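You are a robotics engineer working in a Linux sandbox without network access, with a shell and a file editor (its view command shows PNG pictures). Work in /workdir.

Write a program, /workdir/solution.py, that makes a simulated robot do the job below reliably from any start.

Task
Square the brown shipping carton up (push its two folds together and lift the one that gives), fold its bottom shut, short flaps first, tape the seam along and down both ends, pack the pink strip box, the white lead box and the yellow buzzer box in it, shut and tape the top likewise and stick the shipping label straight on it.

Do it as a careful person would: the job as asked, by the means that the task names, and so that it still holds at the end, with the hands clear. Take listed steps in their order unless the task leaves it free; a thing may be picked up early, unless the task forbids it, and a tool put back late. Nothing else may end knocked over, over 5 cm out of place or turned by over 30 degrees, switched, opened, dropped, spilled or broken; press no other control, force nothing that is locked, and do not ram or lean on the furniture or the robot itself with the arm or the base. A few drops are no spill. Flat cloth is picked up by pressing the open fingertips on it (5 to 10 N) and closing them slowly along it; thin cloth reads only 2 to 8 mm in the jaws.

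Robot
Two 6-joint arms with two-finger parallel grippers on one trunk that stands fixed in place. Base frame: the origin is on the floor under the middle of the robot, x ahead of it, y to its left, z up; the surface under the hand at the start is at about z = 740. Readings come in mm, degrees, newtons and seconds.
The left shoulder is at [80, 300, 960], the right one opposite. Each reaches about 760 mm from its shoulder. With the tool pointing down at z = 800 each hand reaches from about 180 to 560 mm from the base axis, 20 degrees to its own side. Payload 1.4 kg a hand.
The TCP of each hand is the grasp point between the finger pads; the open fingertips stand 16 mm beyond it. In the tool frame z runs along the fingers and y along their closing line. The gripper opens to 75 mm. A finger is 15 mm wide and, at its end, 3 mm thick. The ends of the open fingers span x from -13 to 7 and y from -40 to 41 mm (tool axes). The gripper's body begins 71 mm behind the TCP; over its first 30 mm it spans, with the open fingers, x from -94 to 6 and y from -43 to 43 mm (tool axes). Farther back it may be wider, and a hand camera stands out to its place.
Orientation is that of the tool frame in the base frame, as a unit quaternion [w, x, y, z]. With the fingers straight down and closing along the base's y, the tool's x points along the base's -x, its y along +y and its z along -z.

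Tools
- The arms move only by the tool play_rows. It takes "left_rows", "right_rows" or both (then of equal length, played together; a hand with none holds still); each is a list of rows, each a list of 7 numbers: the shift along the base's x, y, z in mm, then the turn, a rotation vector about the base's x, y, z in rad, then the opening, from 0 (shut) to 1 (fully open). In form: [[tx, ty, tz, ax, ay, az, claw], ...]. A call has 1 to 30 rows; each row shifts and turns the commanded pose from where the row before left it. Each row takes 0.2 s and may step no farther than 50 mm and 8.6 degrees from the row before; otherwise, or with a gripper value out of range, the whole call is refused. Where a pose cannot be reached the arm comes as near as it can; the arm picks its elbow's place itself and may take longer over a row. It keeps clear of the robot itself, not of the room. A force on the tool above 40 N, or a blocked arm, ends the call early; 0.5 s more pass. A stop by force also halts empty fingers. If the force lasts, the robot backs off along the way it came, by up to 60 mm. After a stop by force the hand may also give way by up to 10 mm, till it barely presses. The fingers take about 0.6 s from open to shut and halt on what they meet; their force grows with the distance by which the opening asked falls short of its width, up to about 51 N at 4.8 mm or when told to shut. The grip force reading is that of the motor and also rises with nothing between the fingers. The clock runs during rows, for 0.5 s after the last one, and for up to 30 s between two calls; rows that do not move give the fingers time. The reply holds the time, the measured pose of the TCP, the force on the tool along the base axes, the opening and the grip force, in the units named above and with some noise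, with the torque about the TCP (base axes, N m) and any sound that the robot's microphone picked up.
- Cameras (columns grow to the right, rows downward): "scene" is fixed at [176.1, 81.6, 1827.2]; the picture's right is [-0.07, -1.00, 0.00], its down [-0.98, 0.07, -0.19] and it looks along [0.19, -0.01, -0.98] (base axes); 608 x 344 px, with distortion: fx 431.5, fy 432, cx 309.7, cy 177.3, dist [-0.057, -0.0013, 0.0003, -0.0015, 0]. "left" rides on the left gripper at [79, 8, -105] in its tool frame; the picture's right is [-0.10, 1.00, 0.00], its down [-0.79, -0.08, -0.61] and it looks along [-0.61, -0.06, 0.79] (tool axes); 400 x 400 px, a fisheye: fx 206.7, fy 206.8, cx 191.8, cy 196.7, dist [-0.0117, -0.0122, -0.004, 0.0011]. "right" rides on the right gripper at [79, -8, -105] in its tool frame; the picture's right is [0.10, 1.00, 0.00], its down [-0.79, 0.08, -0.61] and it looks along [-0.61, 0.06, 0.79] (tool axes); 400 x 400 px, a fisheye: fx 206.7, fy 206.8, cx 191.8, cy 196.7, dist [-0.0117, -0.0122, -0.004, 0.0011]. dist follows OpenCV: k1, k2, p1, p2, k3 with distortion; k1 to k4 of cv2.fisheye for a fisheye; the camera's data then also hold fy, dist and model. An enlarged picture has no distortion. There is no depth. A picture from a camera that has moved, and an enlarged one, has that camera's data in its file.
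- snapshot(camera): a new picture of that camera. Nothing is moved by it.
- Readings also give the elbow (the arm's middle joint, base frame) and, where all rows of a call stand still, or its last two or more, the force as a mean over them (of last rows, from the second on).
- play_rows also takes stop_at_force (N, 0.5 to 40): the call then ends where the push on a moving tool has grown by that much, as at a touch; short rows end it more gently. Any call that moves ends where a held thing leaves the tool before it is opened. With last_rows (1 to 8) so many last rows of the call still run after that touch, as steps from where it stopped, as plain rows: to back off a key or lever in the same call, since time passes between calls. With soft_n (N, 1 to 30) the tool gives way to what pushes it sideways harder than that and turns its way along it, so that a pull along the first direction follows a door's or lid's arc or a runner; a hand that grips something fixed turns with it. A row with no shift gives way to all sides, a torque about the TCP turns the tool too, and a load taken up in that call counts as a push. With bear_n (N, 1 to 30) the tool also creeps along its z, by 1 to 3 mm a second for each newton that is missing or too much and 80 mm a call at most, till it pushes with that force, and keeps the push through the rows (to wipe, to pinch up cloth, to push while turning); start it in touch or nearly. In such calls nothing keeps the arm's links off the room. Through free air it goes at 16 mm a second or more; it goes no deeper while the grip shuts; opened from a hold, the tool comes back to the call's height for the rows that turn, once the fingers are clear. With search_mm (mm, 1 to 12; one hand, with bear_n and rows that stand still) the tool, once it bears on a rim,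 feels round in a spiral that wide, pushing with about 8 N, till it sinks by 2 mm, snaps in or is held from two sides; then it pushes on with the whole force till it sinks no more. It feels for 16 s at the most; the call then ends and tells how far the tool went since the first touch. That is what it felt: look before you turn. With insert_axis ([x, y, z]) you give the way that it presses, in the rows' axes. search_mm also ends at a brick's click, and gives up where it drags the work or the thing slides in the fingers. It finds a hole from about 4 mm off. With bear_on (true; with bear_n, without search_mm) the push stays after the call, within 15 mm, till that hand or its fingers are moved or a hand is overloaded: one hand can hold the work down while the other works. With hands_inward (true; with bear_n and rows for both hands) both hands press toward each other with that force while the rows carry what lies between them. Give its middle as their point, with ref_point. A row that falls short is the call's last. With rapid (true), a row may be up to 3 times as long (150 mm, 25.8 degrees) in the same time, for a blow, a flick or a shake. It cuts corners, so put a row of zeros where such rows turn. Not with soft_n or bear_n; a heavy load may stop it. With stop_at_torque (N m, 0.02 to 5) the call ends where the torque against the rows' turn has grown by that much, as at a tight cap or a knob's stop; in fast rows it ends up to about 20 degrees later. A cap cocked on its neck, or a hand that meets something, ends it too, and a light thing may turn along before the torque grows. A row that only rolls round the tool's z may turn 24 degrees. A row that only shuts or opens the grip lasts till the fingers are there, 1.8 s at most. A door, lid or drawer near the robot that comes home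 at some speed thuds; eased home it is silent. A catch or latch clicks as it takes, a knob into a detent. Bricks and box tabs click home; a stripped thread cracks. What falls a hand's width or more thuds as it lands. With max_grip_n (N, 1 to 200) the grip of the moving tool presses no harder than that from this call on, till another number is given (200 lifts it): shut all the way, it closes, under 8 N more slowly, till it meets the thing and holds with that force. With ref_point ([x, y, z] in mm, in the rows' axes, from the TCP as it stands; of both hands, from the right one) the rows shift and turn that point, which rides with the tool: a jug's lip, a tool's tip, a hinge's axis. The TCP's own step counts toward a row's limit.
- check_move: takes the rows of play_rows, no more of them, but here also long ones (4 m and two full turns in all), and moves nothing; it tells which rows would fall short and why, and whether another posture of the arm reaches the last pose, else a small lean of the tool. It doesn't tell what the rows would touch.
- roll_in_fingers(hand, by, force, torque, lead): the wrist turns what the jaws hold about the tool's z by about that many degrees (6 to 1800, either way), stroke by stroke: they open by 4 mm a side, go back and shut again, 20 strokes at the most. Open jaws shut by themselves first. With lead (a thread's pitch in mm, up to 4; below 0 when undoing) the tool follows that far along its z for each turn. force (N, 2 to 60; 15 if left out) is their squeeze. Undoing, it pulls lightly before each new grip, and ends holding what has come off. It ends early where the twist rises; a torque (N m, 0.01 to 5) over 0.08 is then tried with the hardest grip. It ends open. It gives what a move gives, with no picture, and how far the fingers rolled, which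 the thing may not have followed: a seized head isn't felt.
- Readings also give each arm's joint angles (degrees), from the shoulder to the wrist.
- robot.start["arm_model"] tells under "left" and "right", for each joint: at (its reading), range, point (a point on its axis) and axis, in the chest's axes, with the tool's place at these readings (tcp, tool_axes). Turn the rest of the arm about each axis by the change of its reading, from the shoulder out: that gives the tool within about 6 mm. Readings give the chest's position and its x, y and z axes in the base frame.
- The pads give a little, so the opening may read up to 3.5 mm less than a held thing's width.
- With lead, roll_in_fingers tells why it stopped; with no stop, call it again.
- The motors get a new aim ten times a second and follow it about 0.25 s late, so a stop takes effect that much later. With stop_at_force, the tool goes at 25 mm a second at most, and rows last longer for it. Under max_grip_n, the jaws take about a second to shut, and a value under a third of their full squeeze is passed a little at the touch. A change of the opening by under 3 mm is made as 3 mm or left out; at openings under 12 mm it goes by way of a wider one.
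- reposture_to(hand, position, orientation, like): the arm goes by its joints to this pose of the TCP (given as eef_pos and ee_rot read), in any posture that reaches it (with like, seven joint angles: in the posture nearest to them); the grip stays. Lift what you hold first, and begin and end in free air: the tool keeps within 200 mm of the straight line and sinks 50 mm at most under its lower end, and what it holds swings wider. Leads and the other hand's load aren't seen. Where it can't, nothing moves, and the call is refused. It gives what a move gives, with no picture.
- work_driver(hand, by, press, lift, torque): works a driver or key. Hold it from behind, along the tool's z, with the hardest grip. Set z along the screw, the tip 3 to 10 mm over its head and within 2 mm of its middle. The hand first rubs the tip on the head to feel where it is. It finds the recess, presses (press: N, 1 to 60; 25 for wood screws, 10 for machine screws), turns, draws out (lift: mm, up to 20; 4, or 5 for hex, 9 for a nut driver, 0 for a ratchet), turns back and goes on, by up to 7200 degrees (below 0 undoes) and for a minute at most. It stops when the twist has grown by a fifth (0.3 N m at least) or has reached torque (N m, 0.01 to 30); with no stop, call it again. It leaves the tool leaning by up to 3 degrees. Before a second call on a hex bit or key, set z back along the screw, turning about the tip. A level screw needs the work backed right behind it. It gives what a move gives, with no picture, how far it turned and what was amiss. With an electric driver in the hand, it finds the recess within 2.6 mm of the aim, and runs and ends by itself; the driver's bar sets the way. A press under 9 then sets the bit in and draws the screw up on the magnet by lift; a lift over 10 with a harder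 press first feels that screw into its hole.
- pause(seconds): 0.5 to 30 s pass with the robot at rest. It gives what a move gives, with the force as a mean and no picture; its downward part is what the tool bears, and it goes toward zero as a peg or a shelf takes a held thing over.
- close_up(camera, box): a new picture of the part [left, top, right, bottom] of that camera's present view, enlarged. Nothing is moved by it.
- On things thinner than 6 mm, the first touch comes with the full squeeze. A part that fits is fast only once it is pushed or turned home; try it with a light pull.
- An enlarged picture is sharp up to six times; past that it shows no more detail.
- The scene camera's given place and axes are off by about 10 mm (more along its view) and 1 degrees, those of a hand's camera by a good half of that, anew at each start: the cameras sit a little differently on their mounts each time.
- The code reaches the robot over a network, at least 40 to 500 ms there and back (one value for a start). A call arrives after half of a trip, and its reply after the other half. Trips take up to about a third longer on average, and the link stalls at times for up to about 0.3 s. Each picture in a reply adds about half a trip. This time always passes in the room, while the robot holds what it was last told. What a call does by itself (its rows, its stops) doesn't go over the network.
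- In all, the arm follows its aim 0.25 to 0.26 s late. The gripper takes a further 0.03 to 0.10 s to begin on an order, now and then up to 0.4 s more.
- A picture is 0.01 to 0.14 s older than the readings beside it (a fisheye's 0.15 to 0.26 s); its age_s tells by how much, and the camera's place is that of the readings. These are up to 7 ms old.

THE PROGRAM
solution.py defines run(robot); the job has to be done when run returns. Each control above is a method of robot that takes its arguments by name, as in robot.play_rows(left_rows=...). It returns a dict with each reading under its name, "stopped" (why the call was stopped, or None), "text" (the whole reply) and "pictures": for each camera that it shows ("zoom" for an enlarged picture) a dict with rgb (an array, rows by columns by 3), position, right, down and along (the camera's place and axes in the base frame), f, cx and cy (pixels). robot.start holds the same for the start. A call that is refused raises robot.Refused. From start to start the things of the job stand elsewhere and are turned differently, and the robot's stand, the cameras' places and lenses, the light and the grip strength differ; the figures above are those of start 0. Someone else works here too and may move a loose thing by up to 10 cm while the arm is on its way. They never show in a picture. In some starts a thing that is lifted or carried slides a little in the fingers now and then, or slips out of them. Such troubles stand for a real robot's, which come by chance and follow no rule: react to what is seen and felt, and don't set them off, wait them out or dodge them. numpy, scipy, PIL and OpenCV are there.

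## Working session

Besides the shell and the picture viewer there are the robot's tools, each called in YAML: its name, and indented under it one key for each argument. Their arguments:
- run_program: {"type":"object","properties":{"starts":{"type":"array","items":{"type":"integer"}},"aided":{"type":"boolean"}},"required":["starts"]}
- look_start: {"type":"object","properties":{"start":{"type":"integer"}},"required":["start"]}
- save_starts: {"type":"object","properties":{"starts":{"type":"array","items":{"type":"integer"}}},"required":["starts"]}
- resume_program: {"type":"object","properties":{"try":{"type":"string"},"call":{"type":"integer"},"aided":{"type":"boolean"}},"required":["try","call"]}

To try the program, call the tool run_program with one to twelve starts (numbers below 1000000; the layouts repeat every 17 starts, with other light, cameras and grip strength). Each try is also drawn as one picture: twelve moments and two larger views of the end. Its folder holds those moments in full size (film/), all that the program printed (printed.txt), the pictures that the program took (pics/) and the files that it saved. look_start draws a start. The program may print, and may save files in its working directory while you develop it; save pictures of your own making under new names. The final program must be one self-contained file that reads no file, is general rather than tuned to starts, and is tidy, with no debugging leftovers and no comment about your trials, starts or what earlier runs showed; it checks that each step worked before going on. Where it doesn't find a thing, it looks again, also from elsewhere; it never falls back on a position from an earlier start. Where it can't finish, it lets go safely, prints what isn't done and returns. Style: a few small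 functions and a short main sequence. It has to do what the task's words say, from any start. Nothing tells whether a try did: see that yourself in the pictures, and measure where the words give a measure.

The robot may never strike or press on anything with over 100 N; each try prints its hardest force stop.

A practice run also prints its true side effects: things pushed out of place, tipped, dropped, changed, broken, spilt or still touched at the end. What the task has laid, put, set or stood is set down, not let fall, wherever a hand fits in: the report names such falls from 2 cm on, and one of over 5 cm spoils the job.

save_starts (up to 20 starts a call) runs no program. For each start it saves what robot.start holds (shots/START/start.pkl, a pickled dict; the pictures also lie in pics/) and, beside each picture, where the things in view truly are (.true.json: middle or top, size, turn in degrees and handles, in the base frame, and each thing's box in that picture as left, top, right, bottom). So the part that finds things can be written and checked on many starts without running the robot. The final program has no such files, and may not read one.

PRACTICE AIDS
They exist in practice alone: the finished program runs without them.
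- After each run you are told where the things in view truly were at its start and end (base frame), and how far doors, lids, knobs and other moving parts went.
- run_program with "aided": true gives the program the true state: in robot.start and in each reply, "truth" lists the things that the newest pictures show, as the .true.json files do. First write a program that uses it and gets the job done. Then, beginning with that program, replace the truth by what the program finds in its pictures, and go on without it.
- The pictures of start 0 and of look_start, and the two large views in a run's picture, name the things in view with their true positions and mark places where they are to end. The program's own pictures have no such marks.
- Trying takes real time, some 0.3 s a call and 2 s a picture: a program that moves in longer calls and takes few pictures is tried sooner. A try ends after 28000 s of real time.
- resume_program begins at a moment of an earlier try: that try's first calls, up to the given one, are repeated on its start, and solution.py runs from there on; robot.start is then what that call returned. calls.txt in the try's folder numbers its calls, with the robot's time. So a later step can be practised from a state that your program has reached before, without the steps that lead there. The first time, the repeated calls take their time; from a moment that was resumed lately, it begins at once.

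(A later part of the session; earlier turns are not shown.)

run_program:
  starts: [34,35,36,37,39,40,43,44,45,46,48,49]
  aided: true

```text
start 34: the program ran to its end; ended at 1229 s after 986 calls; force stops 0; side effects: none; picture: runs/124_start34/film.png
truly, at the start (base frame, mm): brown shipping carton middle [392.0, 86.0, 742.0], turned -87.0 degrees; pink strip box middle [420.0, 270.0, 758.0], turned 171.0 degrees; brown shipping carton inside top [348.0, 84.0, 818.0], turned -87.0 degrees; white lead box middle [317.0, 406.0, 759.0], turned -175.0 degrees; yellow buzzer box middle [477.0, 471.0, 757.0], turned 65.0 degrees; shipping label middle [613.0, -229.0, 815.0], turned -101.0 degrees; brown shipping carton back bottom flap middle [311.0, -68.0, 751.0], turned to 0.0 degrees (shut 90.0, open 0.0); brown shipping carton front bottom flap middle [303.0, 81.0, 742.0], turned to 0.0 degrees (shut 90.0, open 0.0); brown shipping carton back wall middle [400.0, -64.0, 751.0], turned to 178.0 degrees (shut 90.0, open 0.0); brown shipping carton left bottom flap middle [306.0, 117.0, 748.0], turned to 0.0 degrees (shut 90.0, open 0.0); brown shipping carton left wall middle [390.0, 121.0, 748.0], turned to 2.0 degrees (shut 90.0, open 0.0); brown shipping carton back top flap middle [489.0, -59.0, 751.0], turned to 0.0 degrees (shut 90.0, open 0.0); brown shipping carton front top flap middle [481.0, 91.0, 742.0], turned to 0.0 degrees (shut 90.0, open 0.0); brown shipping carton left top flap middle [475.0, 126.0, 748.0], turned to 0.0 degrees (shut 90.0, open 0.0)
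truly, at the end (base frame, mm): brown shipping carton middle [429.0, -76.0, 792.0], turned -50.0 degrees; pink strip box middle [341.0, -146.0, 765.0], turned 128.0 degrees; yellow buzzer box middle [438.0, -145.0, 764.0], turned -50.0 degrees; shipping label middle [613.0, -229.0, 815.0], turned -101.0 degrees; brown shipping carton back top flap middle [339.0, -160.0, 866.0], turned to 53.0 degrees (shut 90.0, open 0.0); brown shipping carton right top flap middle [418.0, -185.0, 840.0], turned to 88.8 degrees (shut 90.0, open 0.0); brown shipping carton back wall middle [315.0, -179.0, 792.0], turned to 92.5 degrees (shut 90.0, open 0.0); brown shipping carton right wall middle [444.0, -213.0, 792.0], turned to 87.5 degrees (shut 90.0, open 0.0); brown shipping carton front top flap middle [405.0, -95.0, 866.0], turned to 53.0 degrees (shut 90.0, open 0.0); brown shipping carton left top flap middle [326.0, -70.0, 840.0], turned to 88.8 degrees (shut 90.0, open 0.0); brown shipping carton right bottom flap middle [418.0, -185.0, 745.0], turned to 89.7 degrees (shut 90.0, open 0.0); brown shipping carton back bottom flap middle [344.0, -155.0, 742.0], turned to 90.0 degrees (shut 90.0, open 0.0); red tape gun middle [539.0, -445.0, 769.0], turned 38.0 degrees; brown shipping carton left wall middle [300.0, -42.0, 792.0], turned to 87.5 degrees (shut 90.0, open 0.0); brown shipping carton front bottom flap middle [400.0, -100.0, 742.0], turned to 90.0 degrees (shut 90.0, open 0.0); label feeder middle [638.0, -234.0, 777.0], turned -101.0 degrees
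truly, parts that move: brown shipping carton back bottom flap turns from 90 (shut) to 0 (open) degrees: 0 at the start, -7.2 to 90.3 on the way, 90 at the end; brown shipping carton front bottom flap turns from 90 (shut) to 0 (open) degrees: 0 at the start, -1.4 to 90.3 on the way, 90 at the end; brown shipping carton back wall turns from 90 (shut) to 0 (open) degrees: 178 at the start, 59.3 to 178 on the way, 92.5 at the end; brown shipping carton left bottom flap turns from 90 (shut) to 0 (open) degrees: 0 at the start, 0 to 122.7 on the way, 89.7 at the end; brown shipping carton left wall turns from 90 (shut) to 0 (open) degrees: 2 at the start, 2 to 120.7 on the way, 87.5 at the end; brown shipping carton back top flap turns from 90 (shut) to 0 (open) degrees: 0 at the start, -1.9 to 90.3 on the way, 53 at the end; brown shipping carton front top flap turns from 90 (shut) to 0 (open) degrees: 0 at the start, -7.6 to 90.3 on the way, 53 at the end; brown shipping carton left top flap turns from 90 (shut) to 0 (open) degrees: 0 at the start, -2.3 to 125.4 on the way, 88.8 at the end

start 35: the program ran to its end; ended at 1245 s after 1055 calls; force stops 2, the hardest at 40 N; side effects: none; picture: runs/124_start35/film.png
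truly, at the start (base frame, mm): pink strip box middle [407.0, 228.0, 758.0], turned -69.0 degrees; brown shipping carton inside top [370.0, 24.0, 818.0], turned -85.0 degrees; white lead box middle [398.0, 392.0, 759.0], turned -108.0 degrees; yellow buzzer box middle [522.0, 283.0, 757.0], turned -89.0 degrees; shipping label middle [536.0, -283.0, 815.0], turned -85.0 degrees; brown shipping carton back bottom flap middle [338.0, -129.0, 751.0], turned to 0.0 degrees (shut 90.0, open 0.0); brown shipping carton back wall middle [426.0, -122.0, 751.0], turned to 178.0 degrees (shut 90.0, open 0.0); brown shipping carton front bottom flap middle [326.0, 21.0, 742.0], turned to 0.0 degrees (shut 90.0, open 0.0); brown shipping carton left bottom flap middle [327.0, 56.0, 748.0], turned to 0.0 degrees (shut 90.0, open 0.0); brown shipping carton left wall middle [412.0, 63.0, 748.0], turned to 2.0 degrees (shut 90.0, open 0.0); brown shipping carton back top flap middle [515.0, -115.0, 751.0], turned to 0.0 degrees (shut 90.0, open 0.0); brown shipping carton front top flap middle [503.0, 35.0, 742.0], turned to 0.0 degrees (shut 90.0, open 0.0); brown shipping carton left top flap middle [496.0, 69.0, 748.0], turned to 0.0 degrees (shut 90.0, open 0.0); label feeder middle [562.0, -281.0, 777.0], turned -85.0 degrees
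truly, at the end (base frame, mm): brown shipping carton middle [488.0, 26.0, 792.0], turned -84.0 degrees; shipping label middle [369.0, 23.0, 845.0], turned 6.0 degrees; brown shipping carton left top flap middle [405.0, 87.0, 839.0], turned to 89.8 degrees (shut 90.0, open 0.0); brown shipping carton left wall middle [399.0, 125.0, 792.0], turned to 87.4 degrees (shut 90.0, open 0.0); brown shipping carton right top flap middle [419.0, -59.0, 839.0], turned to 89.8 degrees (shut 90.0, open 0.0); brown shipping carton right wall middle [424.0, -97.0, 792.0], turned to 87.4 degrees (shut 90.0, open 0.0); label feeder middle [562.0, -281.0, 777.0], turned -86.0 degrees; red tape gun middle [536.0, -467.0, 769.0], turned 0.0 degrees; brown shipping carton back top flap middle [374.0, 7.0, 843.0], turned to 90.1 degrees (shut 90.0, open 0.0); brown shipping carton front top flap middle [450.0, 22.0, 843.0], turned to 90.1 degrees (shut 90.0, open 0.0); brown shipping carton back wall middle [336.0, 2.0, 792.0], turned to 92.6 degrees (shut 90.0, open 0.0)
truly, parts that move: brown shipping carton back bottom flap turns from 90 (shut) to 0 (open) degrees: 0 at the start, -6.9 to 90.3 on the way, 90 at the end; brown shipping carton back wall turns from 90 (shut) to 0 (open) degrees: 178 at the start, 62.5 to 178 on the way, 92.6 at the end; brown shipping carton front bottom flap turns from 90 (shut) to 0 (open) degrees: 0 at the start, -1.5 to 90.4 on the way, 90 at the end; brown shipping carton left bottom flap turns from 90 (shut) to 0 (open) degrees: 0 at the start, 0 to 122.2 on the way, 89.7 at the end; brown shipping carton left wall turns from 90 (shut) to 0 (open) degrees: 2 at the start, 2 to 117.5 on the way, 87.4 at the end; brown shipping carton back top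 flap turns from 90 (shut) to 0 (open) degrees: 0 at the start, -1.4 to 90.3 on the way, 90.1 at the end; brown shipping carton front top flap turns from 90 (shut) to 0 (open) degrees: 0 at the start, -7.4 to 90.3 on the way, 90.1 at the end; brown shipping carton left top flap turns from 90 (shut) to 0 (open) degrees: 0 at the start, 0 to 124.3 on the way, 89.8 at the end

start 36: the program ran to its end; ended at 1915 s after 1504 calls; force stops 26, the hardest at 40 N; side effects: yellow buzzer box was let fall 2 cm into its place; picture: runs/124_start36/film.png
truly, at the start (base frame, mm): pink strip box middle [428.0, 278.0, 758.0], turned 28.0 degrees; brown shipping carton inside top [414.0, -21.0, 818.0], turned -72.0 degrees; white lead box middle [602.0, 291.0, 759.0], turned 30.0 degrees; yellow buzzer box middle [696.0, 48.0, 757.0], turned 9.0 degrees; shipping label middle [652.0, -299.0, 815.0], turned -115.0 degrees; brown shipping carton left bottom flap middle [365.0, 0.0, 748.0], turned to 0.0 degrees (shut 90.0, open 0.0); brown shipping carton left wall middle [446.0, 26.0, 748.0], turned to 2.0 degrees (shut 90.0, open 0.0); brown shipping carton left top flap middle [527.0, 52.0, 748.0], turned to 0.0 degrees (shut 90.0, open 0.0); brown shipping carton front bottom flap middle [372.0, -35.0, 742.0], turned to 0.0 degrees (shut 90.0, open 0.0); brown shipping carton front top flap middle [541.0, 19.0, 742.0], turned to 0.0 degrees (shut 90.0, open 0.0); brown shipping carton back bottom flap middle [418.0, -178.0, 751.0], turned to 0.0 degrees (shut 90.0, open 0.0); red tape gun middle [614.0, -549.0, 769.0], turned 22.0 degrees
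truly, at the end (base frame, mm): brown shipping carton middle [538.0, 30.0, 792.0], turned -84.0 degrees; pink strip box middle [451.0, 389.0, 758.0], turned -2.0 degrees; brown shipping carton inside top [461.0, 21.0, 748.0], turned -84.0 degrees; white lead box middle [498.0, 74.0, 766.0], turned 95.0 degrees; yellow buzzer box middle [402.0, 301.0, 757.0], turned -3.0 degrees; shipping label middle [652.0, -299.0, 815.0], turned -115.0 degrees; brown shipping carton left top flap middle [450.0, 130.0, 878.0], turned to -1.4 degrees (shut 90.0, open 0.0); brown shipping carton right top flap middle [475.0, -94.0, 878.0], turned to -1.4 degrees (shut 90.0, open 0.0); brown shipping carton left wall middle [450.0, 129.0, 793.0], turned to 87.4 degrees (shut 90.0, open 0.0); brown shipping carton back top flap middle [387.0, 7.0, 882.0], turned to 1.0 degrees (shut 90.0, open 0.0); brown shipping carton right wall middle [474.0, -93.0, 793.0], turned to 87.4 degrees (shut 90.0, open 0.0); brown shipping carton front top flap middle [542.0, 30.0, 881.0], turned to -5.3 degrees (shut 90.0, open 0.0); red tape gun middle [562.0, -518.0, 769.0], turned 40.0 degrees; brown shipping carton left bottom flap middle [455.0, 91.0, 746.0], turned to 89.7 degrees (shut 90.0, open 0.0); brown shipping carton back wall middle [386.0, 6.0, 793.0], turned to 92.6 degrees (shut 90.0, open 0.0)
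truly, parts that move: brown shipping carton left bottom flap turns from 90 (shut) to 0 (open) degrees: 0 at the start, 0 to 117.7 on the way, 89.7 at the end; brown shipping carton left wall turns from 90 (shut) to 0 (open) degrees: 2 at the start, 2 to 116.6 on the way, 87.4 at the end; brown shipping carton left top flap turns from 90 (shut) to 0 (open) degrees: 0 at the start, -1.6 to 1.2 on the way, -1.4 at the end; brown shipping carton front bottom flap turns from 90 (shut) to 0 (open) degrees: 0 at the start, -1.5 to 90.3 on the way, 89.9 at the end; brown shipping carton front top flap turns from 90 (shut) to 0 (open) degrees: 0 at the start, -7.2 to 1.7 on the way, -5.3 at the end; brown shipping carton back bottom flap turns from 90 (shut) to 0 (open) degrees: 0 at the start, -6.7 to 90.3 on the way, 89.7 at the end; brown shipping carton back wall turns from 90 (shut) to 0 (open) degrees: 178 at the start, 63.4 to 178 on the way, 92.6 at the end; brown shipping carton back top flap turns from 90 (shut) to 0 (open) degrees: 0 at the start, -0.4 to 5.8 on the way, 1 at the end

start 37: the program ran to its end; ended at 1246 s after 1043 calls; force stops 0; side effects: none; picture: runs/124_start37/film.png
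truly, at the start (base frame, mm): brown shipping carton middle [473.0, 3.0, 742.0], turned -68.0 degrees; pink strip box middle [478.0, 205.0, 758.0], turned -170.0 degrees; brown shipping carton inside top [432.0, -14.0, 818.0], turned -68.0 degrees; white lead box middle [465.0, 385.0, 759.0], turned 92.0 degrees; yellow buzzer box middle [602.0, 216.0, 757.0], turned -68.0 degrees; shipping label middle [712.0, -279.0, 815.0], turned -95.0 degrees; brown shipping carton left bottom flap middle [381.0, 3.0, 748.0], turned to 0.0 degrees (shut 90.0, open 0.0); brown shipping carton front bottom flap middle [391.0, -31.0, 742.0], turned to 0.0 degrees (shut 90.0, open 0.0); brown shipping carton left wall middle [460.0, 36.0, 748.0], turned to 2.0 degrees (shut 90.0, open 0.0); brown shipping carton back bottom flap middle [449.0, -169.0, 751.0], turned to 0.0 degrees (shut 90.0, open 0.0); brown shipping carton left top flap middle [538.0, 68.0, 748.0], turned to 0.0 degrees (shut 90.0, open 0.0); brown shipping carton back wall middle [531.0, -135.0, 751.0], turned to 178.0 degrees (shut 90.0, open 0.0); brown shipping carton front top flap middle [555.0, 37.0, 742.0], turned to 0.0 degrees (shut 90.0, open 0.0); brown shipping carton back top flap middle [613.0, -101.0, 751.0], turned to 0.0 degrees (shut 90.0, open 0.0)
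truly, at the end (base frame, mm): brown shipping carton middle [498.0, 33.0, 792.0], turned -85.0 degrees; shipping label middle [396.0, 34.0, 845.0], turned 5.0 degrees; brown shipping carton left top flap middle [417.0, 96.0, 839.0], turned to 89.9 degrees (shut 90.0, open 0.0); brown shipping carton left wall middle [411.0, 134.0, 792.0], turned to 87.4 degrees (shut 90.0, open 0.0); brown shipping carton right top flap middle [427.0, -51.0, 839.0], turned to 89.9 degrees (shut 90.0, open 0.0); brown shipping carton right wall middle [432.0, -89.0, 792.0], turned to 87.4 degrees (shut 90.0, open 0.0); red tape gun middle [553.0, -468.0, 769.0], turned 10.0 degrees; brown shipping carton back top flap middle [383.0, 16.0, 843.0], turned to 90.2 degrees (shut 90.0, open 0.0); brown shipping carton front top flap middle [460.0, 29.0, 843.0], turned to 90.2 degrees (shut 90.0, open 0.0); brown shipping carton back wall middle [345.0, 13.0, 792.0], turned to 92.6 degrees (shut 90.0, open 0.0)
truly, parts that move: brown shipping carton left bottom flap turns from 90 (shut) to 0 (open) degrees: 0 at the start, 0 to 123.5 on the way, 89.7 at the end; brown shipping carton front bottom flap turns from 90 (shut) to 0 (open) degrees: 0 at the start, -1.4 to 90.3 on the way, 90 at the end; brown shipping carton left wall turns from 90 (shut) to 0 (open) degrees: 2 at the start, 2 to 119.2 on the way, 87.4 at the end; brown shipping carton back bottom flap turns from 90 (shut) to 0 (open) degrees: 0 at the start, -7 to 90.3 on the way, 90 at the end; brown shipping carton left top flap turns from 90 (shut) to 0 (open) degrees: 0 at the start, 0 to 125.1 on the way, 89.9 at the end; brown shipping carton back wall turns from 90 (shut) to 0 (open) degrees: 178 at the start, 60.8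 to 178 on the way, 92.6 at the end; brown shipping carton front top flap turns from 90 (shut) to 0 (open) degrees: 0 at the start, -7.5 to 90.3 on the way, 90.2 at the end; brown shipping carton back top flap turns from 90 (shut) to 0 (open) degrees: 0 at the start, -1.9 to 90.3 on the way, 90.2 at the end

start 39: the program ran to its end; ended at 2732 s after 1942 calls; force stops 1, the hardest at 40 N; side effects: none; picture: runs/124_start39/film.png
truly, at the start (base frame, mm): pink strip box middle [435.0, 65.0, 758.0], turned 8.0 degrees; brown shipping carton inside top [352.0, -106.0, 818.0], turned -99.0 degrees; white lead box middle [459.0, 279.0, 759.0], turned 76.0 degrees; yellow buzzer box middle [647.0, 211.0, 757.0], turned -174.0 degrees; shipping label middle [565.0, -440.0, 815.0], turned -95.0 degrees; brown shipping carton front bottom flap middle [308.0, -99.0, 742.0], turned to 0.0 degrees (shut 90.0, open 0.0); brown shipping carton back bottom flap middle [285.0, -248.0, 751.0], turned to 0.0 degrees (shut 90.0, open 0.0); brown shipping carton left bottom flap middle [317.0, -65.0, 748.0], turned to 0.0 degrees (shut 90.0, open 0.0); brown shipping carton back wall middle [373.0, -261.0, 751.0], turned to 178.0 degrees (shut 90.0, open 0.0); brown shipping carton left wall middle [401.0, -78.0, 748.0], turned to 2.0 degrees (shut 90.0, open 0.0); brown shipping carton front top flap middle [484.0, -126.0, 742.0], turned to 0.0 degrees (shut 90.0, open 0.0); brown shipping carton left top flap middle [485.0, -91.0, 748.0], turned to 0.0 degrees (shut 90.0, open 0.0); brown shipping carton back top flap middle [461.0, -274.0, 751.0], turned to 0.0 degrees (shut 90.0, open 0.0)
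truly, at the end (base frame, mm): brown shipping carton middle [450.0, -17.0, 792.0], turned -44.0 degrees; pink strip box middle [377.0, -102.0, 765.0], turned -44.0 degrees; yellow buzzer box middle [473.0, -92.0, 764.0], turned 139.0 degrees; shipping label middle [565.0, -440.0, 815.0], turned -95.0 degrees; brown shipping carton back top flap middle [369.0, -110.0, 866.0], turned to 52.8 degrees (shut 90.0, open 0.0); brown shipping carton right top flap middle [451.0, -127.0, 840.0], turned to 88.8 degrees (shut 90.0, open 0.0); brown shipping carton back wall middle [348.0, -132.0, 792.0], turned to 92.5 degrees (shut 90.0, open 0.0); brown shipping carton front top flap middle [429.0, -39.0, 866.0], turned to 52.9 degrees (shut 90.0, open 0.0); brown shipping carton left top flap middle [347.0, -22.0, 840.0], turned to 88.8 degrees (shut 90.0, open 0.0); brown shipping carton back bottom flap middle [374.0, -104.0, 742.0], turned to 90.0 degrees (shut 90.0, open 0.0); brown shipping carton right bottom flap middle [451.0, -127.0, 745.0], turned to 89.7 degrees (shut 90.0, open 0.0); label feeder middle [591.0, -442.0, 777.0], turned -95.0 degrees; brown shipping carton left wall middle [319.0, 3.0, 792.0], turned to 87.5 degrees (shut 90.0, open 0.0); brown shipping carton front bottom flap middle [424.0, -45.0, 742.0], turned to 90.0 degrees (shut 90.0, open 0.0)
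truly, parts that move: brown shipping carton front bottom flap turns from 90 (shut) to 0 (open) degrees: 0 at the start, -2.1 to 90.3 on the way, 90 at the end; brown shipping carton back bottom flap turns from 90 (shut) to 0 (open) degrees: 0 at the start, -3.7 to 90.3 on the way, 90 at the end; brown shipping carton left bottom flap turns from 90 (shut) to 0 (open) degrees: 0 at the start, 0 to 115.2 on the way, 89.7 at the end; brown shipping carton back wall turns from 90 (shut) to 0 (open) degrees: 178 at the start, 54 to 178 on the way, 92.5 at the end; brown shipping carton left wall turns from 90 (shut) to 0 (open) degrees: 2 at the start, 2 to 126 on the way, 87.5 at the end; brown shipping carton front top flap turns from 90 (shut) to 0 (open) degrees: 0 at the start, -7.1 to 90.3 on the way, 52.9 at the end; brown shipping carton left top flap turns from 90 (shut) to 0 (open) degrees: 0 at the start, -1.3 to 127.3 on the way, 88.8 at the end; brown shipping carton back top flap turns from 90 (shut) to 0 (open) degrees: 0 at the start, -1.4 to 90.3 on the way, 52.8 at the end

start 40: the program ran to its end; ended at 1102 s after 866 calls; force stops 0; side effects: ship carton back top is still touched; picture: runs/124_start40/film.png
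truly, at the start (base frame, mm): pink strip box middle [410.0, 195.0, 758.0], turned -4.0 degrees; brown shipping carton inside top [455.0, 20.0, 818.0], turned -102.0 degrees; white lead box middle [444.0, 337.0, 759.0], turned -58.0 degrees; yellow buzzer box middle [650.0, 171.0, 757.0], turned -48.0 degrees; shipping label middle [605.0, -350.0, 815.0], turned -90.0 degrees; brown shipping carton back bottom flap middle [380.0, -117.0, 751.0], turned to 0.0 degrees (shut 90.0, open 0.0); brown shipping carton left bottom flap middle [422.0, 63.0, 748.0], turned to 0.0 degrees (shut 90.0, open 0.0); brown shipping carton back wall middle [467.0, -136.0, 751.0], turned to 178.0 degrees (shut 90.0, open 0.0); brown shipping carton front bottom flap middle [411.0, 30.0, 742.0], turned to 0.0 degrees (shut 90.0, open 0.0); brown shipping carton left wall middle [505.0, 45.0, 748.0], turned to 2.0 degrees (shut 90.0, open 0.0); brown shipping carton back top flap middle [554.0, -154.0, 751.0], turned to 0.0 degrees (shut 90.0, open 0.0); brown shipping carton front top flap middle [585.0, -7.0, 742.0], turned to 0.0 degrees (shut 90.0, open 0.0); brown shipping carton left top flap middle [589.0, 28.0, 748.0], turned to 0.0 degrees (shut 90.0, open 0.0); label feeder middle [631.0, -350.0, 777.0], turned -90.0 degrees
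truly, at the end (base frame, mm): brown shipping carton middle [331.0, 53.0, 801.0], turned -86.0 degrees; pink strip box middle [218.0, 48.0, 756.0], turned -85.0 degrees; brown shipping carton inside top [262.0, 48.0, 745.0], turned -86.0 degrees; white lead box middle [288.0, 102.0, 768.0], turned 92.0 degrees; yellow buzzer box middle [293.0, -14.0, 766.0], turned -89.0 degrees; shipping label middle [605.0, -350.0, 815.0], turned -90.0 degrees; brown shipping carton left top flap middle [243.0, 121.0, 849.0], turned to 67.3 degrees (shut 90.0, open 0.0); brown shipping carton left wall middle [248.0, 156.0, 788.0], turned to 87.5 degrees (shut 90.0, open 0.0); brown shipping carton front top flap middle [321.0, 53.0, 889.0], turned to -5.5 degrees (shut 90.0, open 0.0); red tape gun middle [481.0, -504.0, 769.0], turned 30.0 degrees; brown shipping carton right wall middle [263.0, -67.0, 790.0], turned to 87.5 degrees (shut 90.0, open 0.0); brown shipping carton right top flap middle [251.0, -29.0, 839.0], turned to 85.2 degrees (shut 90.0, open 0.0); brown shipping carton back top flap middle [167.0, 36.0, 865.0], turned to 1.4 degrees (shut 90.0, open 0.0); label feeder middle [631.0, -350.0, 777.0], turned -90.0 degrees; brown shipping carton right bottom flap middle [266.0, -29.0, 743.0], turned to 89.7 degrees (shut 90.0, open 0.0); brown shipping carton front bottom flap middle [301.0, 50.0, 745.0], turned to 90.0 degrees (shut 90.0, open 0.0)
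truly, parts that move: brown shipping carton back bottom flap turns from 90 (shut) to 0 (open) degrees: 0 at the start, -3.8 to 90.3 on the way, 88 at the end; brown shipping carton left bottom flap turns from 90 (shut) to 0 (open) degrees: 0 at the start, 0 to 120.2 on the way, 89.7 at the end; brown shipping carton back wall turns from 90 (shut) to 0 (open) degrees: 178 at the start, 60.5 to 178 on the way, 92.5 at the end; brown shipping carton front bottom flap turns from 90 (shut) to 0 (open) degrees: 0 at the start, -2.1 to 90.3 on the way, 90 at the end; brown shipping carton left wall turns from 90 (shut) to 0 (open) degrees: 2 at the start, 2 to 119.5 on the way, 87.5 at the end; brown shipping carton back top flap turns from 90 (shut) to 0 (open) degrees: 0 at the start, -1.8 to 2.2 on the way, 1.4 at the end; brown shipping carton front top flap turns from 90 (shut) to 0 (open) degrees: 0 at the start, -7.7 to 7.6 on the way, -5.5 at the end; brown shipping carton left top flap turns from 90 (shut) to 0 (open) degrees: 0 at the start, -1.3 to 120.2 on the way, 67.3 at the end

start 43: the program ran to its end; ended at 1133 s after 912 calls; force stops 1, the hardest at 40 N; side effects: none; picture: runs/124_start43/film.png
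truly, at the start (base frame, mm): brown shipping carton middle [339.0, -27.0, 742.0], turned -94.0 degrees; pink strip box middle [303.0, 176.0, 758.0], turned -9.0 degrees; brown shipping carton inside top [295.0, -24.0, 818.0], turned -94.0 degrees; white lead box middle [240.0, 327.0, 759.0], turned -108.0 degrees; yellow buzzer box middle [400.0, 366.0, 757.0], turned 80.0 degrees; shipping label middle [544.0, -361.0, 815.0], turned -96.0 degrees; brown shipping carton front bottom flap middle [251.0, -21.0, 742.0], turned to 0.0 degrees (shut 90.0, open 0.0); brown shipping carton left bottom flap middle [257.0, 14.0, 748.0], turned to 0.0 degrees (shut 90.0, open 0.0); brown shipping carton back bottom flap middle [241.0, -171.0, 751.0], turned to 0.0 degrees (shut 90.0, open 0.0); brown shipping carton left wall middle [342.0, 8.0, 748.0], turned to 2.0 degrees (shut 90.0, open 0.0); brown shipping carton back wall middle [329.0, -177.0, 751.0], turned to 178.0 degrees (shut 90.0, open 0.0); brown shipping carton right bottom flap middle [242.0, -206.0, 744.0], turned to -0.0 degrees (shut 90.0, open 0.0); brown shipping carton left top flap middle [427.0, 2.0, 748.0], turned to 0.0 degrees (shut 90.0, open 0.0); brown shipping carton right wall middle [327.0, -212.0, 744.0], turned to 2.0 degrees (shut 90.0, open 0.0); brown shipping carton front top flap middle [428.0, -33.0, 742.0], turned to 0.0 degrees (shut 90.0, open 0.0); leaflet middle [576.0, 21.0, 873.0], turned -85.0 degrees
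truly, at the end (base frame, mm): brown shipping carton middle [427.0, -153.0, 792.0], turned -104.0 degrees; white lead box middle [405.0, -99.0, 766.0], turned 76.0 degrees; shipping label middle [544.0, -361.0, 815.0], turned -96.0 degrees; brown shipping carton right top flap middle [332.0, -208.0, 840.0], turned to 88.6 degrees (shut 90.0, open 0.0); brown shipping carton right wall middle [324.0, -245.0, 792.0], turned to 87.4 degrees (shut 90.0, open 0.0); brown shipping carton back top flap middle [303.0, -128.0, 869.0], turned to 46.6 degrees (shut 90.0, open 0.0); brown shipping carton front top flap middle [400.0, -146.0, 870.0], turned to 46.0 degrees (shut 90.0, open 0.0); red tape gun middle [344.0, -492.0, 769.0], turned 24.0 degrees; brown shipping carton back wall middle [276.0, -121.0, 792.0], turned to 92.6 degrees (shut 90.0, open 0.0); brown shipping carton left top flap middle [372.0, -66.0, 840.0], turned to 88.6 degrees (shut 90.0, open 0.0); brown shipping carton front bottom flap middle [390.0, -143.0, 742.0], turned to 90.0 degrees (shut 90.0, open 0.0); label feeder middle [570.0, -364.0, 777.0], turned -96.0 degrees; brown shipping carton left wall middle [379.0, -29.0, 792.0], turned to 87.4 degrees (shut 90.0, open 0.0)
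truly, parts that move: brown shipping carton front bottom flap turns from 90 (shut) to 0 (open) degrees: 0 at the start, -4.1 to 90.4 on the way, 90 at the end; brown shipping carton left bottom flap turns from 90 (shut) to 0 (open) degrees: 0 at the start, 0 to 123.2 on the way, 89.7 at the end; brown shipping carton back bottom flap turns from 90 (shut) to 0 (open) degrees: 0 at the start, -2 to 90.3 on the way, 90 at the end; brown shipping carton left wall turns from 90 (shut) to 0 (open) degrees: 2 at the start, 2 to 113.2 on the way, 87.4 at the end; brown shipping carton back wall turns from 90 (shut) to 0 (open) degrees: 178 at the start, 66.8 to 178 on the way, 92.6 at the end; brown shipping carton right bottom flap turns from 90 (shut) to 0 (open) degrees: -0 at the start, -0.5 to 117.1 on the way, 89.7 at the end; brown shipping carton left top flap turns from 90 (shut) to 0 (open) degrees: 0 at the start, -5.8 to 131.6 on the way, 88.6 at the end; brown shipping carton right wall turns from 90 (shut) to 0 (open) degrees: 2 at the start, 2 to 113.2 on the way, 87.4 at the end

start 44: the program ran to its end; ended at 1285 s after 1110 calls; force stops 0; side effects: none; picture: runs/124_start44/film.png
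truly, at the start (base frame, mm): brown shipping carton middle [445.0, 8.0, 742.0], turned -76.0 degrees; pink strip box middle [524.0, 225.0, 758.0], turned -31.0 degrees; brown shipping carton inside top [401.0, -2.0, 818.0], turned -76.0 degrees; white lead box middle [431.0, 377.0, 759.0], turned -73.0 degrees; yellow buzzer box middle [580.0, 341.0, 757.0], turned -178.0 degrees; shipping label middle [695.0, -282.0, 815.0], turned -94.0 degrees; brown shipping carton back bottom flap middle [394.0, -158.0, 751.0], turned to 0.0 degrees (shut 90.0, open 0.0); brown shipping carton front bottom flap middle [358.0, -12.0, 742.0], turned to 0.0 degrees (shut 90.0, open 0.0); brown shipping carton left bottom flap middle [354.0, 23.0, 748.0], turned to 0.0 degrees (shut 90.0, open 0.0); brown shipping carton back wall middle [480.0, -137.0, 751.0], turned to 178.0 degrees (shut 90.0, open 0.0); brown shipping carton left wall middle [436.0, 43.0, 748.0], turned to 2.0 degrees (shut 90.0, open 0.0); brown shipping carton back top flap middle [566.0, -116.0, 751.0], turned to 0.0 degrees (shut 90.0, open 0.0); brown shipping carton front top flap middle [531.0, 29.0, 742.0], turned to 0.0 degrees (shut 90.0, open 0.0); brown shipping carton left top flap middle [519.0, 63.0, 748.0], turned to 0.0 degrees (shut 90.0, open 0.0); red tape gun middle [464.0, -455.0, 769.0], turned 13.0 degrees
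truly, at the end (base frame, mm): brown shipping carton middle [491.0, 2.0, 792.0], turned -87.0 degrees; shipping label middle [388.0, 5.0, 845.0], turned 5.0 degrees; red tape gun middle [466.0, -455.0, 769.0], turned 13.0 degrees; brown shipping carton left top flap middle [409.0, 72.0, 839.0], turned to 89.8 degrees (shut 90.0, open 0.0); brown shipping carton left wall middle [408.0, 111.0, 792.0], turned to 91.3 degrees (shut 90.0, open 0.0); brown shipping carton right top flap middle [419.0, -75.0, 839.0], turned to 89.8 degrees (shut 90.0, open 0.0); brown shipping carton right wall middle [420.0, -113.0, 792.0], turned to 91.3 degrees (shut 90.0, open 0.0); brown shipping carton back top flap middle [375.0, -1.0, 843.0], turned to 90.1 degrees (shut 90.0, open 0.0); brown shipping carton front top flap middle [453.0, -1.0, 843.0], turned to 90.1 degrees (shut 90.0, open 0.0); brown shipping carton back wall middle [337.0, -4.0, 792.0], turned to 88.7 degrees (shut 90.0, open 0.0)
truly, parts that move: brown shipping carton back bottom flap turns from 90 (shut) to 0 (open) degrees: 0 at the start, -4.3 to 90.3 on the way, 90 at the end; brown shipping carton front bottom flap turns from 90 (shut) to 0 (open) degrees: 0 at the start, -2 to 90.3 on the way, 90 at the end; brown shipping carton left bottom flap turns from 90 (shut) to 0 (open) degrees: 0 at the start, 0 to 120.3 on the way, 89.7 at the end; brown shipping carton back wall turns from 90 (shut) to 0 (open) degrees: 178 at the start, 62.4 to 178 on the way, 88.7 at the end; brown shipping carton left wall turns from 90 (shut) to 0 (open) degrees: 2 at the start, 2 to 117.6 on the way, 91.3 at the end; brown shipping carton back top flap turns from 90 (shut) to 0 (open) degrees: 0 at the start, -2.9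 to 90.4 on the way, 90.1 at the end; brown shipping carton front top flap turns from 90 (shut) to 0 (open) degrees: 0 at the start, -7.2 to 90.3 on the way, 90.1 at the end; brown shipping carton left top flap turns from 90 (shut) to 0 (open) degrees: 0 at the start, -1.8 to 122.5 on the way, 89.8 at the end

start 45: the program ran to its end; ended at 1564 s after 1242 calls; force stops 2, the hardest at 40 N; side effects: none; picture: runs/124_start45/film.png
truly, at the start (base frame, mm): brown shipping carton middle [370.0, -5.0, 742.0], turned -90.0 degrees; pink strip box middle [435.0, 272.0, 758.0], turned 74.0 degrees; brown shipping carton inside top [325.0, -5.0, 818.0], turned -90.0 degrees; white lead box middle [253.0, 295.0, 759.0], turned 25.0 degrees; yellow buzzer box middle [550.0, 146.0, 757.0], turned 58.0 degrees; shipping label middle [505.0, -350.0, 815.0], turned -90.0 degrees; red tape gun middle [394.0, -476.0, 769.0], turned 10.0 degrees; brown shipping carton left wall middle [370.0, 30.0, 748.0], turned to 2.0 degrees (shut 90.0, open 0.0); brown shipping carton left bottom flap middle [285.0, 30.0, 748.0], turned to 0.0 degrees (shut 90.0, open 0.0); brown shipping carton left top flap middle [455.0, 30.0, 748.0], turned to 0.0 degrees (shut 90.0, open 0.0); brown shipping carton front bottom flap middle [281.0, -5.0, 742.0], turned to 0.0 degrees (shut 90.0, open 0.0); brown shipping carton front top flap middle [459.0, -5.0, 742.0], turned to 0.0 degrees (shut 90.0, open 0.0); label feeder middle [531.0, -350.0, 777.0], turned -90.0 degrees; brown shipping carton right bottom flap middle [285.0, -190.0, 744.0], turned to -0.0 degrees (shut 90.0, open 0.0); brown shipping carton right wall middle [370.0, -190.0, 744.0], turned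 to 2.0 degrees (shut 90.0, open 0.0); brown shipping carton back bottom flap middle [281.0, -155.0, 751.0], turned to 0.0 degrees (shut 90.0, open 0.0)
truly, at the end (base frame, mm): brown shipping carton middle [494.0, 15.0, 792.0], turned -88.0 degrees; shipping label middle [387.0, 11.0, 845.0], turned 3.0 degrees; red tape gun middle [395.0, -478.0, 769.0], turned 10.0 degrees; brown shipping carton left top flap middle [415.0, 82.0, 839.0], turned to 89.8 degrees (shut 90.0, open 0.0); brown shipping carton left wall middle [412.0, 120.0, 792.0], turned to 87.4 degrees (shut 90.0, open 0.0); label feeder middle [531.0, -350.0, 777.0], turned -90.0 degrees; brown shipping carton right top flap middle [419.0, -65.0, 839.0], turned to 89.8 degrees (shut 90.0, open 0.0); brown shipping carton right wall middle [422.0, -103.0, 792.0], turned to 87.4 degrees (shut 90.0, open 0.0); brown shipping carton back top flap middle [379.0, 4.0, 843.0], turned to 90.1 degrees (shut 90.0, open 0.0); brown shipping carton front top flap middle [455.0, 13.0, 843.0], turned to 90.1 degrees (shut 90.0, open 0.0); brown shipping carton back wall middle [340.0, 2.0, 792.0], turned to 92.6 degrees (shut 90.0, open 0.0)
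truly, parts that move: brown shipping carton left wall turns from 90 (shut) to 0 (open) degrees: 2 at the start, 2 to 120.6 on the way, 87.4 at the end; brown shipping carton left bottom flap turns from 90 (shut) to 0 (open) degrees: 0 at the start, 0 to 122 on the way, 89.7 at the end; brown shipping carton left top flap turns from 90 (shut) to 0 (open) degrees: 0 at the start, -1.4 to 124.1 on the way, 89.8 at the end; brown shipping carton front bottom flap turns from 90 (shut) to 0 (open) degrees: 0 at the start, -1.8 to 90.3 on the way, 90 at the end; brown shipping carton front top flap turns from 90 (shut) to 0 (open) degrees: 0 at the start, -6.7 to 90.3 on the way, 90.1 at the end; brown shipping carton right bottom flap turns from 90 (shut) to 0 (open) degrees: -0 at the start, -0 to 123.7 on the way, 89.7 at the end; brown shipping carton right wall turns from 90 (shut) to 0 (open) degrees: 2 at the start, 2 to 120.6 on the way, 87.4 at the end; brown shipping carton back bottom flap turns from 90 (shut) to 0 (open) degrees: 0 at the start, -4 to 90.3 on the way, 90 at the end

start 46: the program ran to its end; ended at 498 s after 350 calls; force stops 0; side effects: none; picture: runs/124_start46/film.png
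truly, at the start (base frame, mm): pink strip box middle [338.0, 217.0, 758.0], turned 178.0 degrees; brown shipping carton inside top [368.0, 3.0, 818.0], turned -93.0 degrees; white lead box middle [453.0, 308.0, 759.0], turned 11.0 degrees; yellow buzzer box middle [617.0, 151.0, 757.0], turned -45.0 degrees; shipping label middle [605.0, -335.0, 815.0], turned -83.0 degrees; brown shipping carton back bottom flap middle [315.0, -144.0, 751.0], turned to 0.0 degrees (shut 90.0, open 0.0); brown shipping carton front bottom flap middle [323.0, 5.0, 742.0], turned to 0.0 degrees (shut 90.0, open 0.0); brown shipping carton left bottom flap middle [329.0, 40.0, 748.0], turned to 0.0 degrees (shut 90.0, open 0.0); brown shipping carton back wall middle [403.0, -149.0, 751.0], turned to 178.0 degrees (shut 90.0, open 0.0); brown shipping carton left wall middle [414.0, 35.0, 748.0], turned to 2.0 degrees (shut 90.0, open 0.0); brown shipping carton left top flap middle [499.0, 30.0, 748.0], turned to 0.0 degrees (shut 90.0, open 0.0); brown shipping carton back top flap middle [492.0, -155.0, 751.0], turned to 0.0 degrees (shut 90.0, open 0.0); brown shipping carton front top flap middle [501.0, -5.0, 742.0], turned to 0.0 degrees (shut 90.0, open 0.0)
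truly, at the end (base frame, mm): pink strip box middle [336.0, 325.0, 758.0], turned -180.0 degrees; brown shipping carton inside top [368.0, 3.0, 818.0], turned -93.0 degrees; white lead box middle [426.0, 402.0, 759.0], turned 0.0 degrees; yellow buzzer box middle [617.0, 151.0, 757.0], turned -45.0 degrees; shipping label middle [605.0, -335.0, 815.0], turned -83.0 degrees; brown shipping carton right bottom flap middle [317.0, -180.0, 744.0], turned to -0.0 degrees (shut 90.0, open 0.0); brown shipping carton back bottom flap middle [315.0, -144.0, 751.0], turned to 0.0 degrees (shut 90.0, open 0.0); red tape gun middle [478.0, -503.0, 769.0], turned -2.0 degrees; brown shipping carton back wall middle [403.0, -149.0, 751.0], turned to 178.0 degrees (shut 90.0, open 0.0); brown shipping carton back top flap middle [492.0, -155.0, 751.0], turned to 0.0 degrees (shut 90.0, open 0.0); label feeder middle [630.0, -332.0, 777.0], turned -83.0 degrees; brown shipping carton left bottom flap middle [329.0, 40.0, 748.0], turned to 0.0 degrees (shut 90.0, open 0.0)
truly, parts that move: brown shipping carton back bottom flap turns from 90 (shut) to 0 (open) degrees: 0 at the start, 0 to 0 on the way, 0 at the end; brown shipping carton front bottom flap turns from 90 (shut) to 0 (open) degrees: 0 at the start, 0 to 0 on the way, 0 at the end; brown shipping carton left bottom flap turns from 90 (shut) to 0 (open) degrees: 0 at the start, 0 to 0 on the way, 0 at the end; brown shipping carton back wall turns from 90 (shut) to 0 (open) degrees: 178 at the start, 178 to 178 on the way, 178 at the end; brown shipping carton left wall turns from 90 (shut) to 0 (open) degrees: 2 at the start, 2 to 2 on the way, 2 at the end; brown shipping carton left top flap turns from 90 (shut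) to 0 (open) degrees: 0 at the start, 0 to 0 on the way, 0 at the end; brown shipping carton back top flap turns from 90 (shut) to 0 (open) degrees: 0 at the start, 0 to 0 on the way, 0 at the end; brown shipping carton front top flap turns from 90 (shut) to 0 (open) degrees: 0 at the start, 0 to 0 on the way, 0 at the end

start 48: the program ran to its end; ended at 1262 s after 1048 calls; force stops 0; side effects: none; picture: runs/124_start48/film.png
truly, at the start (base frame, mm): brown shipping carton middle [365.0, -102.0, 742.0], turned -83.0 degrees; pink strip box middle [557.0, -39.0, 758.0], turned 89.0 degrees; brown shipping carton inside top [320.0, -107.0, 818.0], turned -83.0 degrees; white lead box middle [389.0, 237.0, 759.0], turned 34.0 degrees; yellow buzzer box middle [328.0, 114.0, 757.0], turned 42.0 degrees; shipping label middle [594.0, -382.0, 815.0], turned -115.0 degrees; brown shipping carton back bottom flap middle [295.0, -261.0, 751.0], turned to 0.0 degrees (shut 90.0, open 0.0); brown shipping carton front bottom flap middle [276.0, -113.0, 742.0], turned to 0.0 degrees (shut 90.0, open 0.0); brown shipping carton left bottom flap middle [276.0, -77.0, 748.0], turned to 0.0 degrees (shut 90.0, open 0.0); brown shipping carton back wall middle [383.0, -251.0, 751.0], turned to 178.0 degrees (shut 90.0, open 0.0); brown shipping carton left wall middle [360.0, -67.0, 748.0], turned to 2.0 degrees (shut 90.0, open 0.0); brown shipping carton back top flap middle [471.0, -240.0, 751.0], turned to 0.0 degrees (shut 90.0, open 0.0); brown shipping carton front top flap middle [453.0, -91.0, 742.0], turned to 0.0 degrees (shut 90.0, open 0.0); brown shipping carton left top flap middle [445.0, -57.0, 748.0], turned to 0.0 degrees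 (shut 90.0, open 0.0)
truly, at the end (base frame, mm): brown shipping carton middle [486.0, 41.0, 792.0], turned -83.0 degrees; shipping label middle [383.0, 37.0, 845.0], turned 9.0 degrees; brown shipping carton left top flap middle [402.0, 101.0, 839.0], turned to 89.9 degrees (shut 90.0, open 0.0); brown shipping carton left wall middle [396.0, 139.0, 792.0], turned to 87.4 degrees (shut 90.0, open 0.0); brown shipping carton right top flap middle [418.0, -45.0, 839.0], turned to 89.9 degrees (shut 90.0, open 0.0); brown shipping carton right wall middle [425.0, -83.0, 792.0], turned to 87.4 degrees (shut 90.0, open 0.0); red tape gun middle [482.0, -565.0, 769.0], turned 5.0 degrees; label feeder middle [617.0, -393.0, 777.0], turned -115.0 degrees; brown shipping carton back top flap middle [373.0, 20.0, 843.0], turned to 90.2 degrees (shut 90.0, open 0.0); brown shipping carton front top flap middle [448.0, 36.0, 843.0], turned to 90.1 degrees (shut 90.0, open 0.0); brown shipping carton back wall middle [335.0, 15.0, 792.0], turned to 92.6 degrees (shut 90.0, open 0.0)
truly, parts that move: brown shipping carton back bottom flap turns from 90 (shut) to 0 (open) degrees: 0 at the start, -7 to 90.3 on the way, 90 at the end; brown shipping carton front bottom flap turns from 90 (shut) to 0 (open) degrees: 0 at the start, -2 to 90.3 on the way, 90 at the end; brown shipping carton left bottom flap turns from 90 (shut) to 0 (open) degrees: 0 at the start, 0 to 122.3 on the way, 89.7 at the end; brown shipping carton back wall turns from 90 (shut) to 0 (open) degrees: 178 at the start, 59.8 to 178 on the way, 92.6 at the end; brown shipping carton left wall turns from 90 (shut) to 0 (open) degrees: 2 at the start, 2 to 120.2 on the way, 87.4 at the end; brown shipping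 carton back top flap turns from 90 (shut) to 0 (open) degrees: 0 at the start, -1.5 to 90.3 on the way, 90.2 at the end; brown shipping carton front top flap turns from 90 (shut) to 0 (open) degrees: 0 at the start, -7.1 to 90.3 on the way, 90.1 at the end; brown shipping carton left top flap turns from 90 (shut) to 0 (open) degrees: 0 at the start, -1.1 to 125.6 on the way, 89.9 at the end

start 49: the program ran to its end; ended at 1573 s after 1239 calls; force stops 2, the hardest at 40 N; side effects: none; picture: runs/124_start49/film.png
truly, at the start (base frame, mm): brown shipping carton middle [349.0, 8.0, 742.0], turned -122.0 degrees; pink strip box middle [366.0, 252.0, 758.0], turned 144.0 degrees; brown shipping carton inside top [311.0, 31.0, 818.0], turned -122.0 degrees; white lead box middle [220.0, 367.0, 759.0], turned -120.0 degrees; yellow buzzer box middle [423.0, 382.0, 757.0], turned 95.0 degrees; shipping label middle [460.0, -293.0, 815.0], turned -90.0 degrees; brown shipping carton back wall middle [271.0, -120.0, 751.0], turned to 178.0 degrees (shut 90.0, open 0.0); brown shipping carton back bottom flap middle [195.0, -73.0, 751.0], turned to 0.0 degrees (shut 90.0, open 0.0); brown shipping carton front bottom flap middle [273.0, 54.0, 742.0], turned to 0.0 degrees (shut 90.0, open 0.0); brown shipping carton left wall middle [367.0, 38.0, 748.0], turned to 2.0 degrees (shut 90.0, open 0.0); brown shipping carton left bottom flap middle [295.0, 82.0, 748.0], turned to 0.0 degrees (shut 90.0, open 0.0); brown shipping carton back top flap middle [346.0, -166.0, 751.0], turned to 0.0 degrees (shut 90.0, open 0.0); brown shipping carton front top flap middle [425.0, -39.0, 742.0], turned to 0.0 degrees (shut 90.0, open 0.0);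 brown shipping carton left top flap middle [440.0, -7.0, 748.0], turned to 0.0 degrees (shut 90.0, open 0.0); label feeder middle [486.0, -293.0, 777.0], turned -90.0 degrees; red tape gun middle [344.0, -436.0, 769.0], turned -2.0 degrees
truly, at the end (base frame, mm): brown shipping carton middle [485.0, 14.0, 792.0], turned -90.0 degrees; shipping label middle [377.0, 9.0, 845.0], turned -1.0 degrees; red tape gun middle [346.0, -439.0, 769.0], turned -3.0 degrees; label feeder middle [487.0, -293.0, 777.0], turned -89.0 degrees; brown shipping carton left top flap middle [410.0, 85.0, 839.0], turned to 89.8 degrees (shut 90.0, open 0.0); brown shipping carton left wall middle [408.0, 123.0, 792.0], turned to 87.4 degrees (shut 90.0, open 0.0); brown shipping carton right top flap middle [406.0, -63.0, 839.0], turned to 89.8 degrees (shut 90.0, open 0.0); brown shipping carton right wall middle [408.0, -101.0, 792.0], turned to 87.4 degrees (shut 90.0, open 0.0); brown shipping carton back top flap middle [369.0, 8.0, 843.0], turned to 90.1 degrees (shut 90.0, open 0.0); brown shipping carton front top flap middle [447.0, 14.0, 843.0], turned to 90.1 degrees (shut 90.0, open 0.0); brown shipping carton back wall middle [331.0, 8.0, 792.0], turned to 92.6 degrees (shut 90.0, open 0.0)
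truly, parts that move: brown shipping carton back wall turns from 90 (shut) to 0 (open) degrees: 178 at the start, 59.4 to 178 on the way, 92.6 at the end; brown shipping carton back bottom flap turns from 90 (shut) to 0 (open) degrees: 0 at the start, -6.4 to 90.3 on the way, 90 at the end; brown shipping carton front bottom flap turns from 90 (shut) to 0 (open) degrees: 0 at the start, -1.5 to 90.3 on the way, 90 at the end; brown shipping carton left wall turns from 90 (shut) to 0 (open) degrees: 2 at the start, 2 to 120.6 on the way, 87.4 at the end; brown shipping carton left bottom flap turns from 90 (shut) to 0 (open) degrees: 0 at the start, 0 to 123.3 on the way, 89.7 at the end; brown shipping carton back top flap turns from 90 (shut) to 0 (open) degrees: 0 at the start, -2.2 to 90.3 on the way, 90.1 at the end; brown shipping carton front top flap turns from 90 (shut) to 0 (open) degrees: 0 at the start, -7.2 to 90.3 on the way, 90.1 at the end; brown shipping carton left top flap turns from 90 (shut) to 0 (open) degrees: 0 at the start, -0.3 to 126.8 on the way, 89.8 at the end
```

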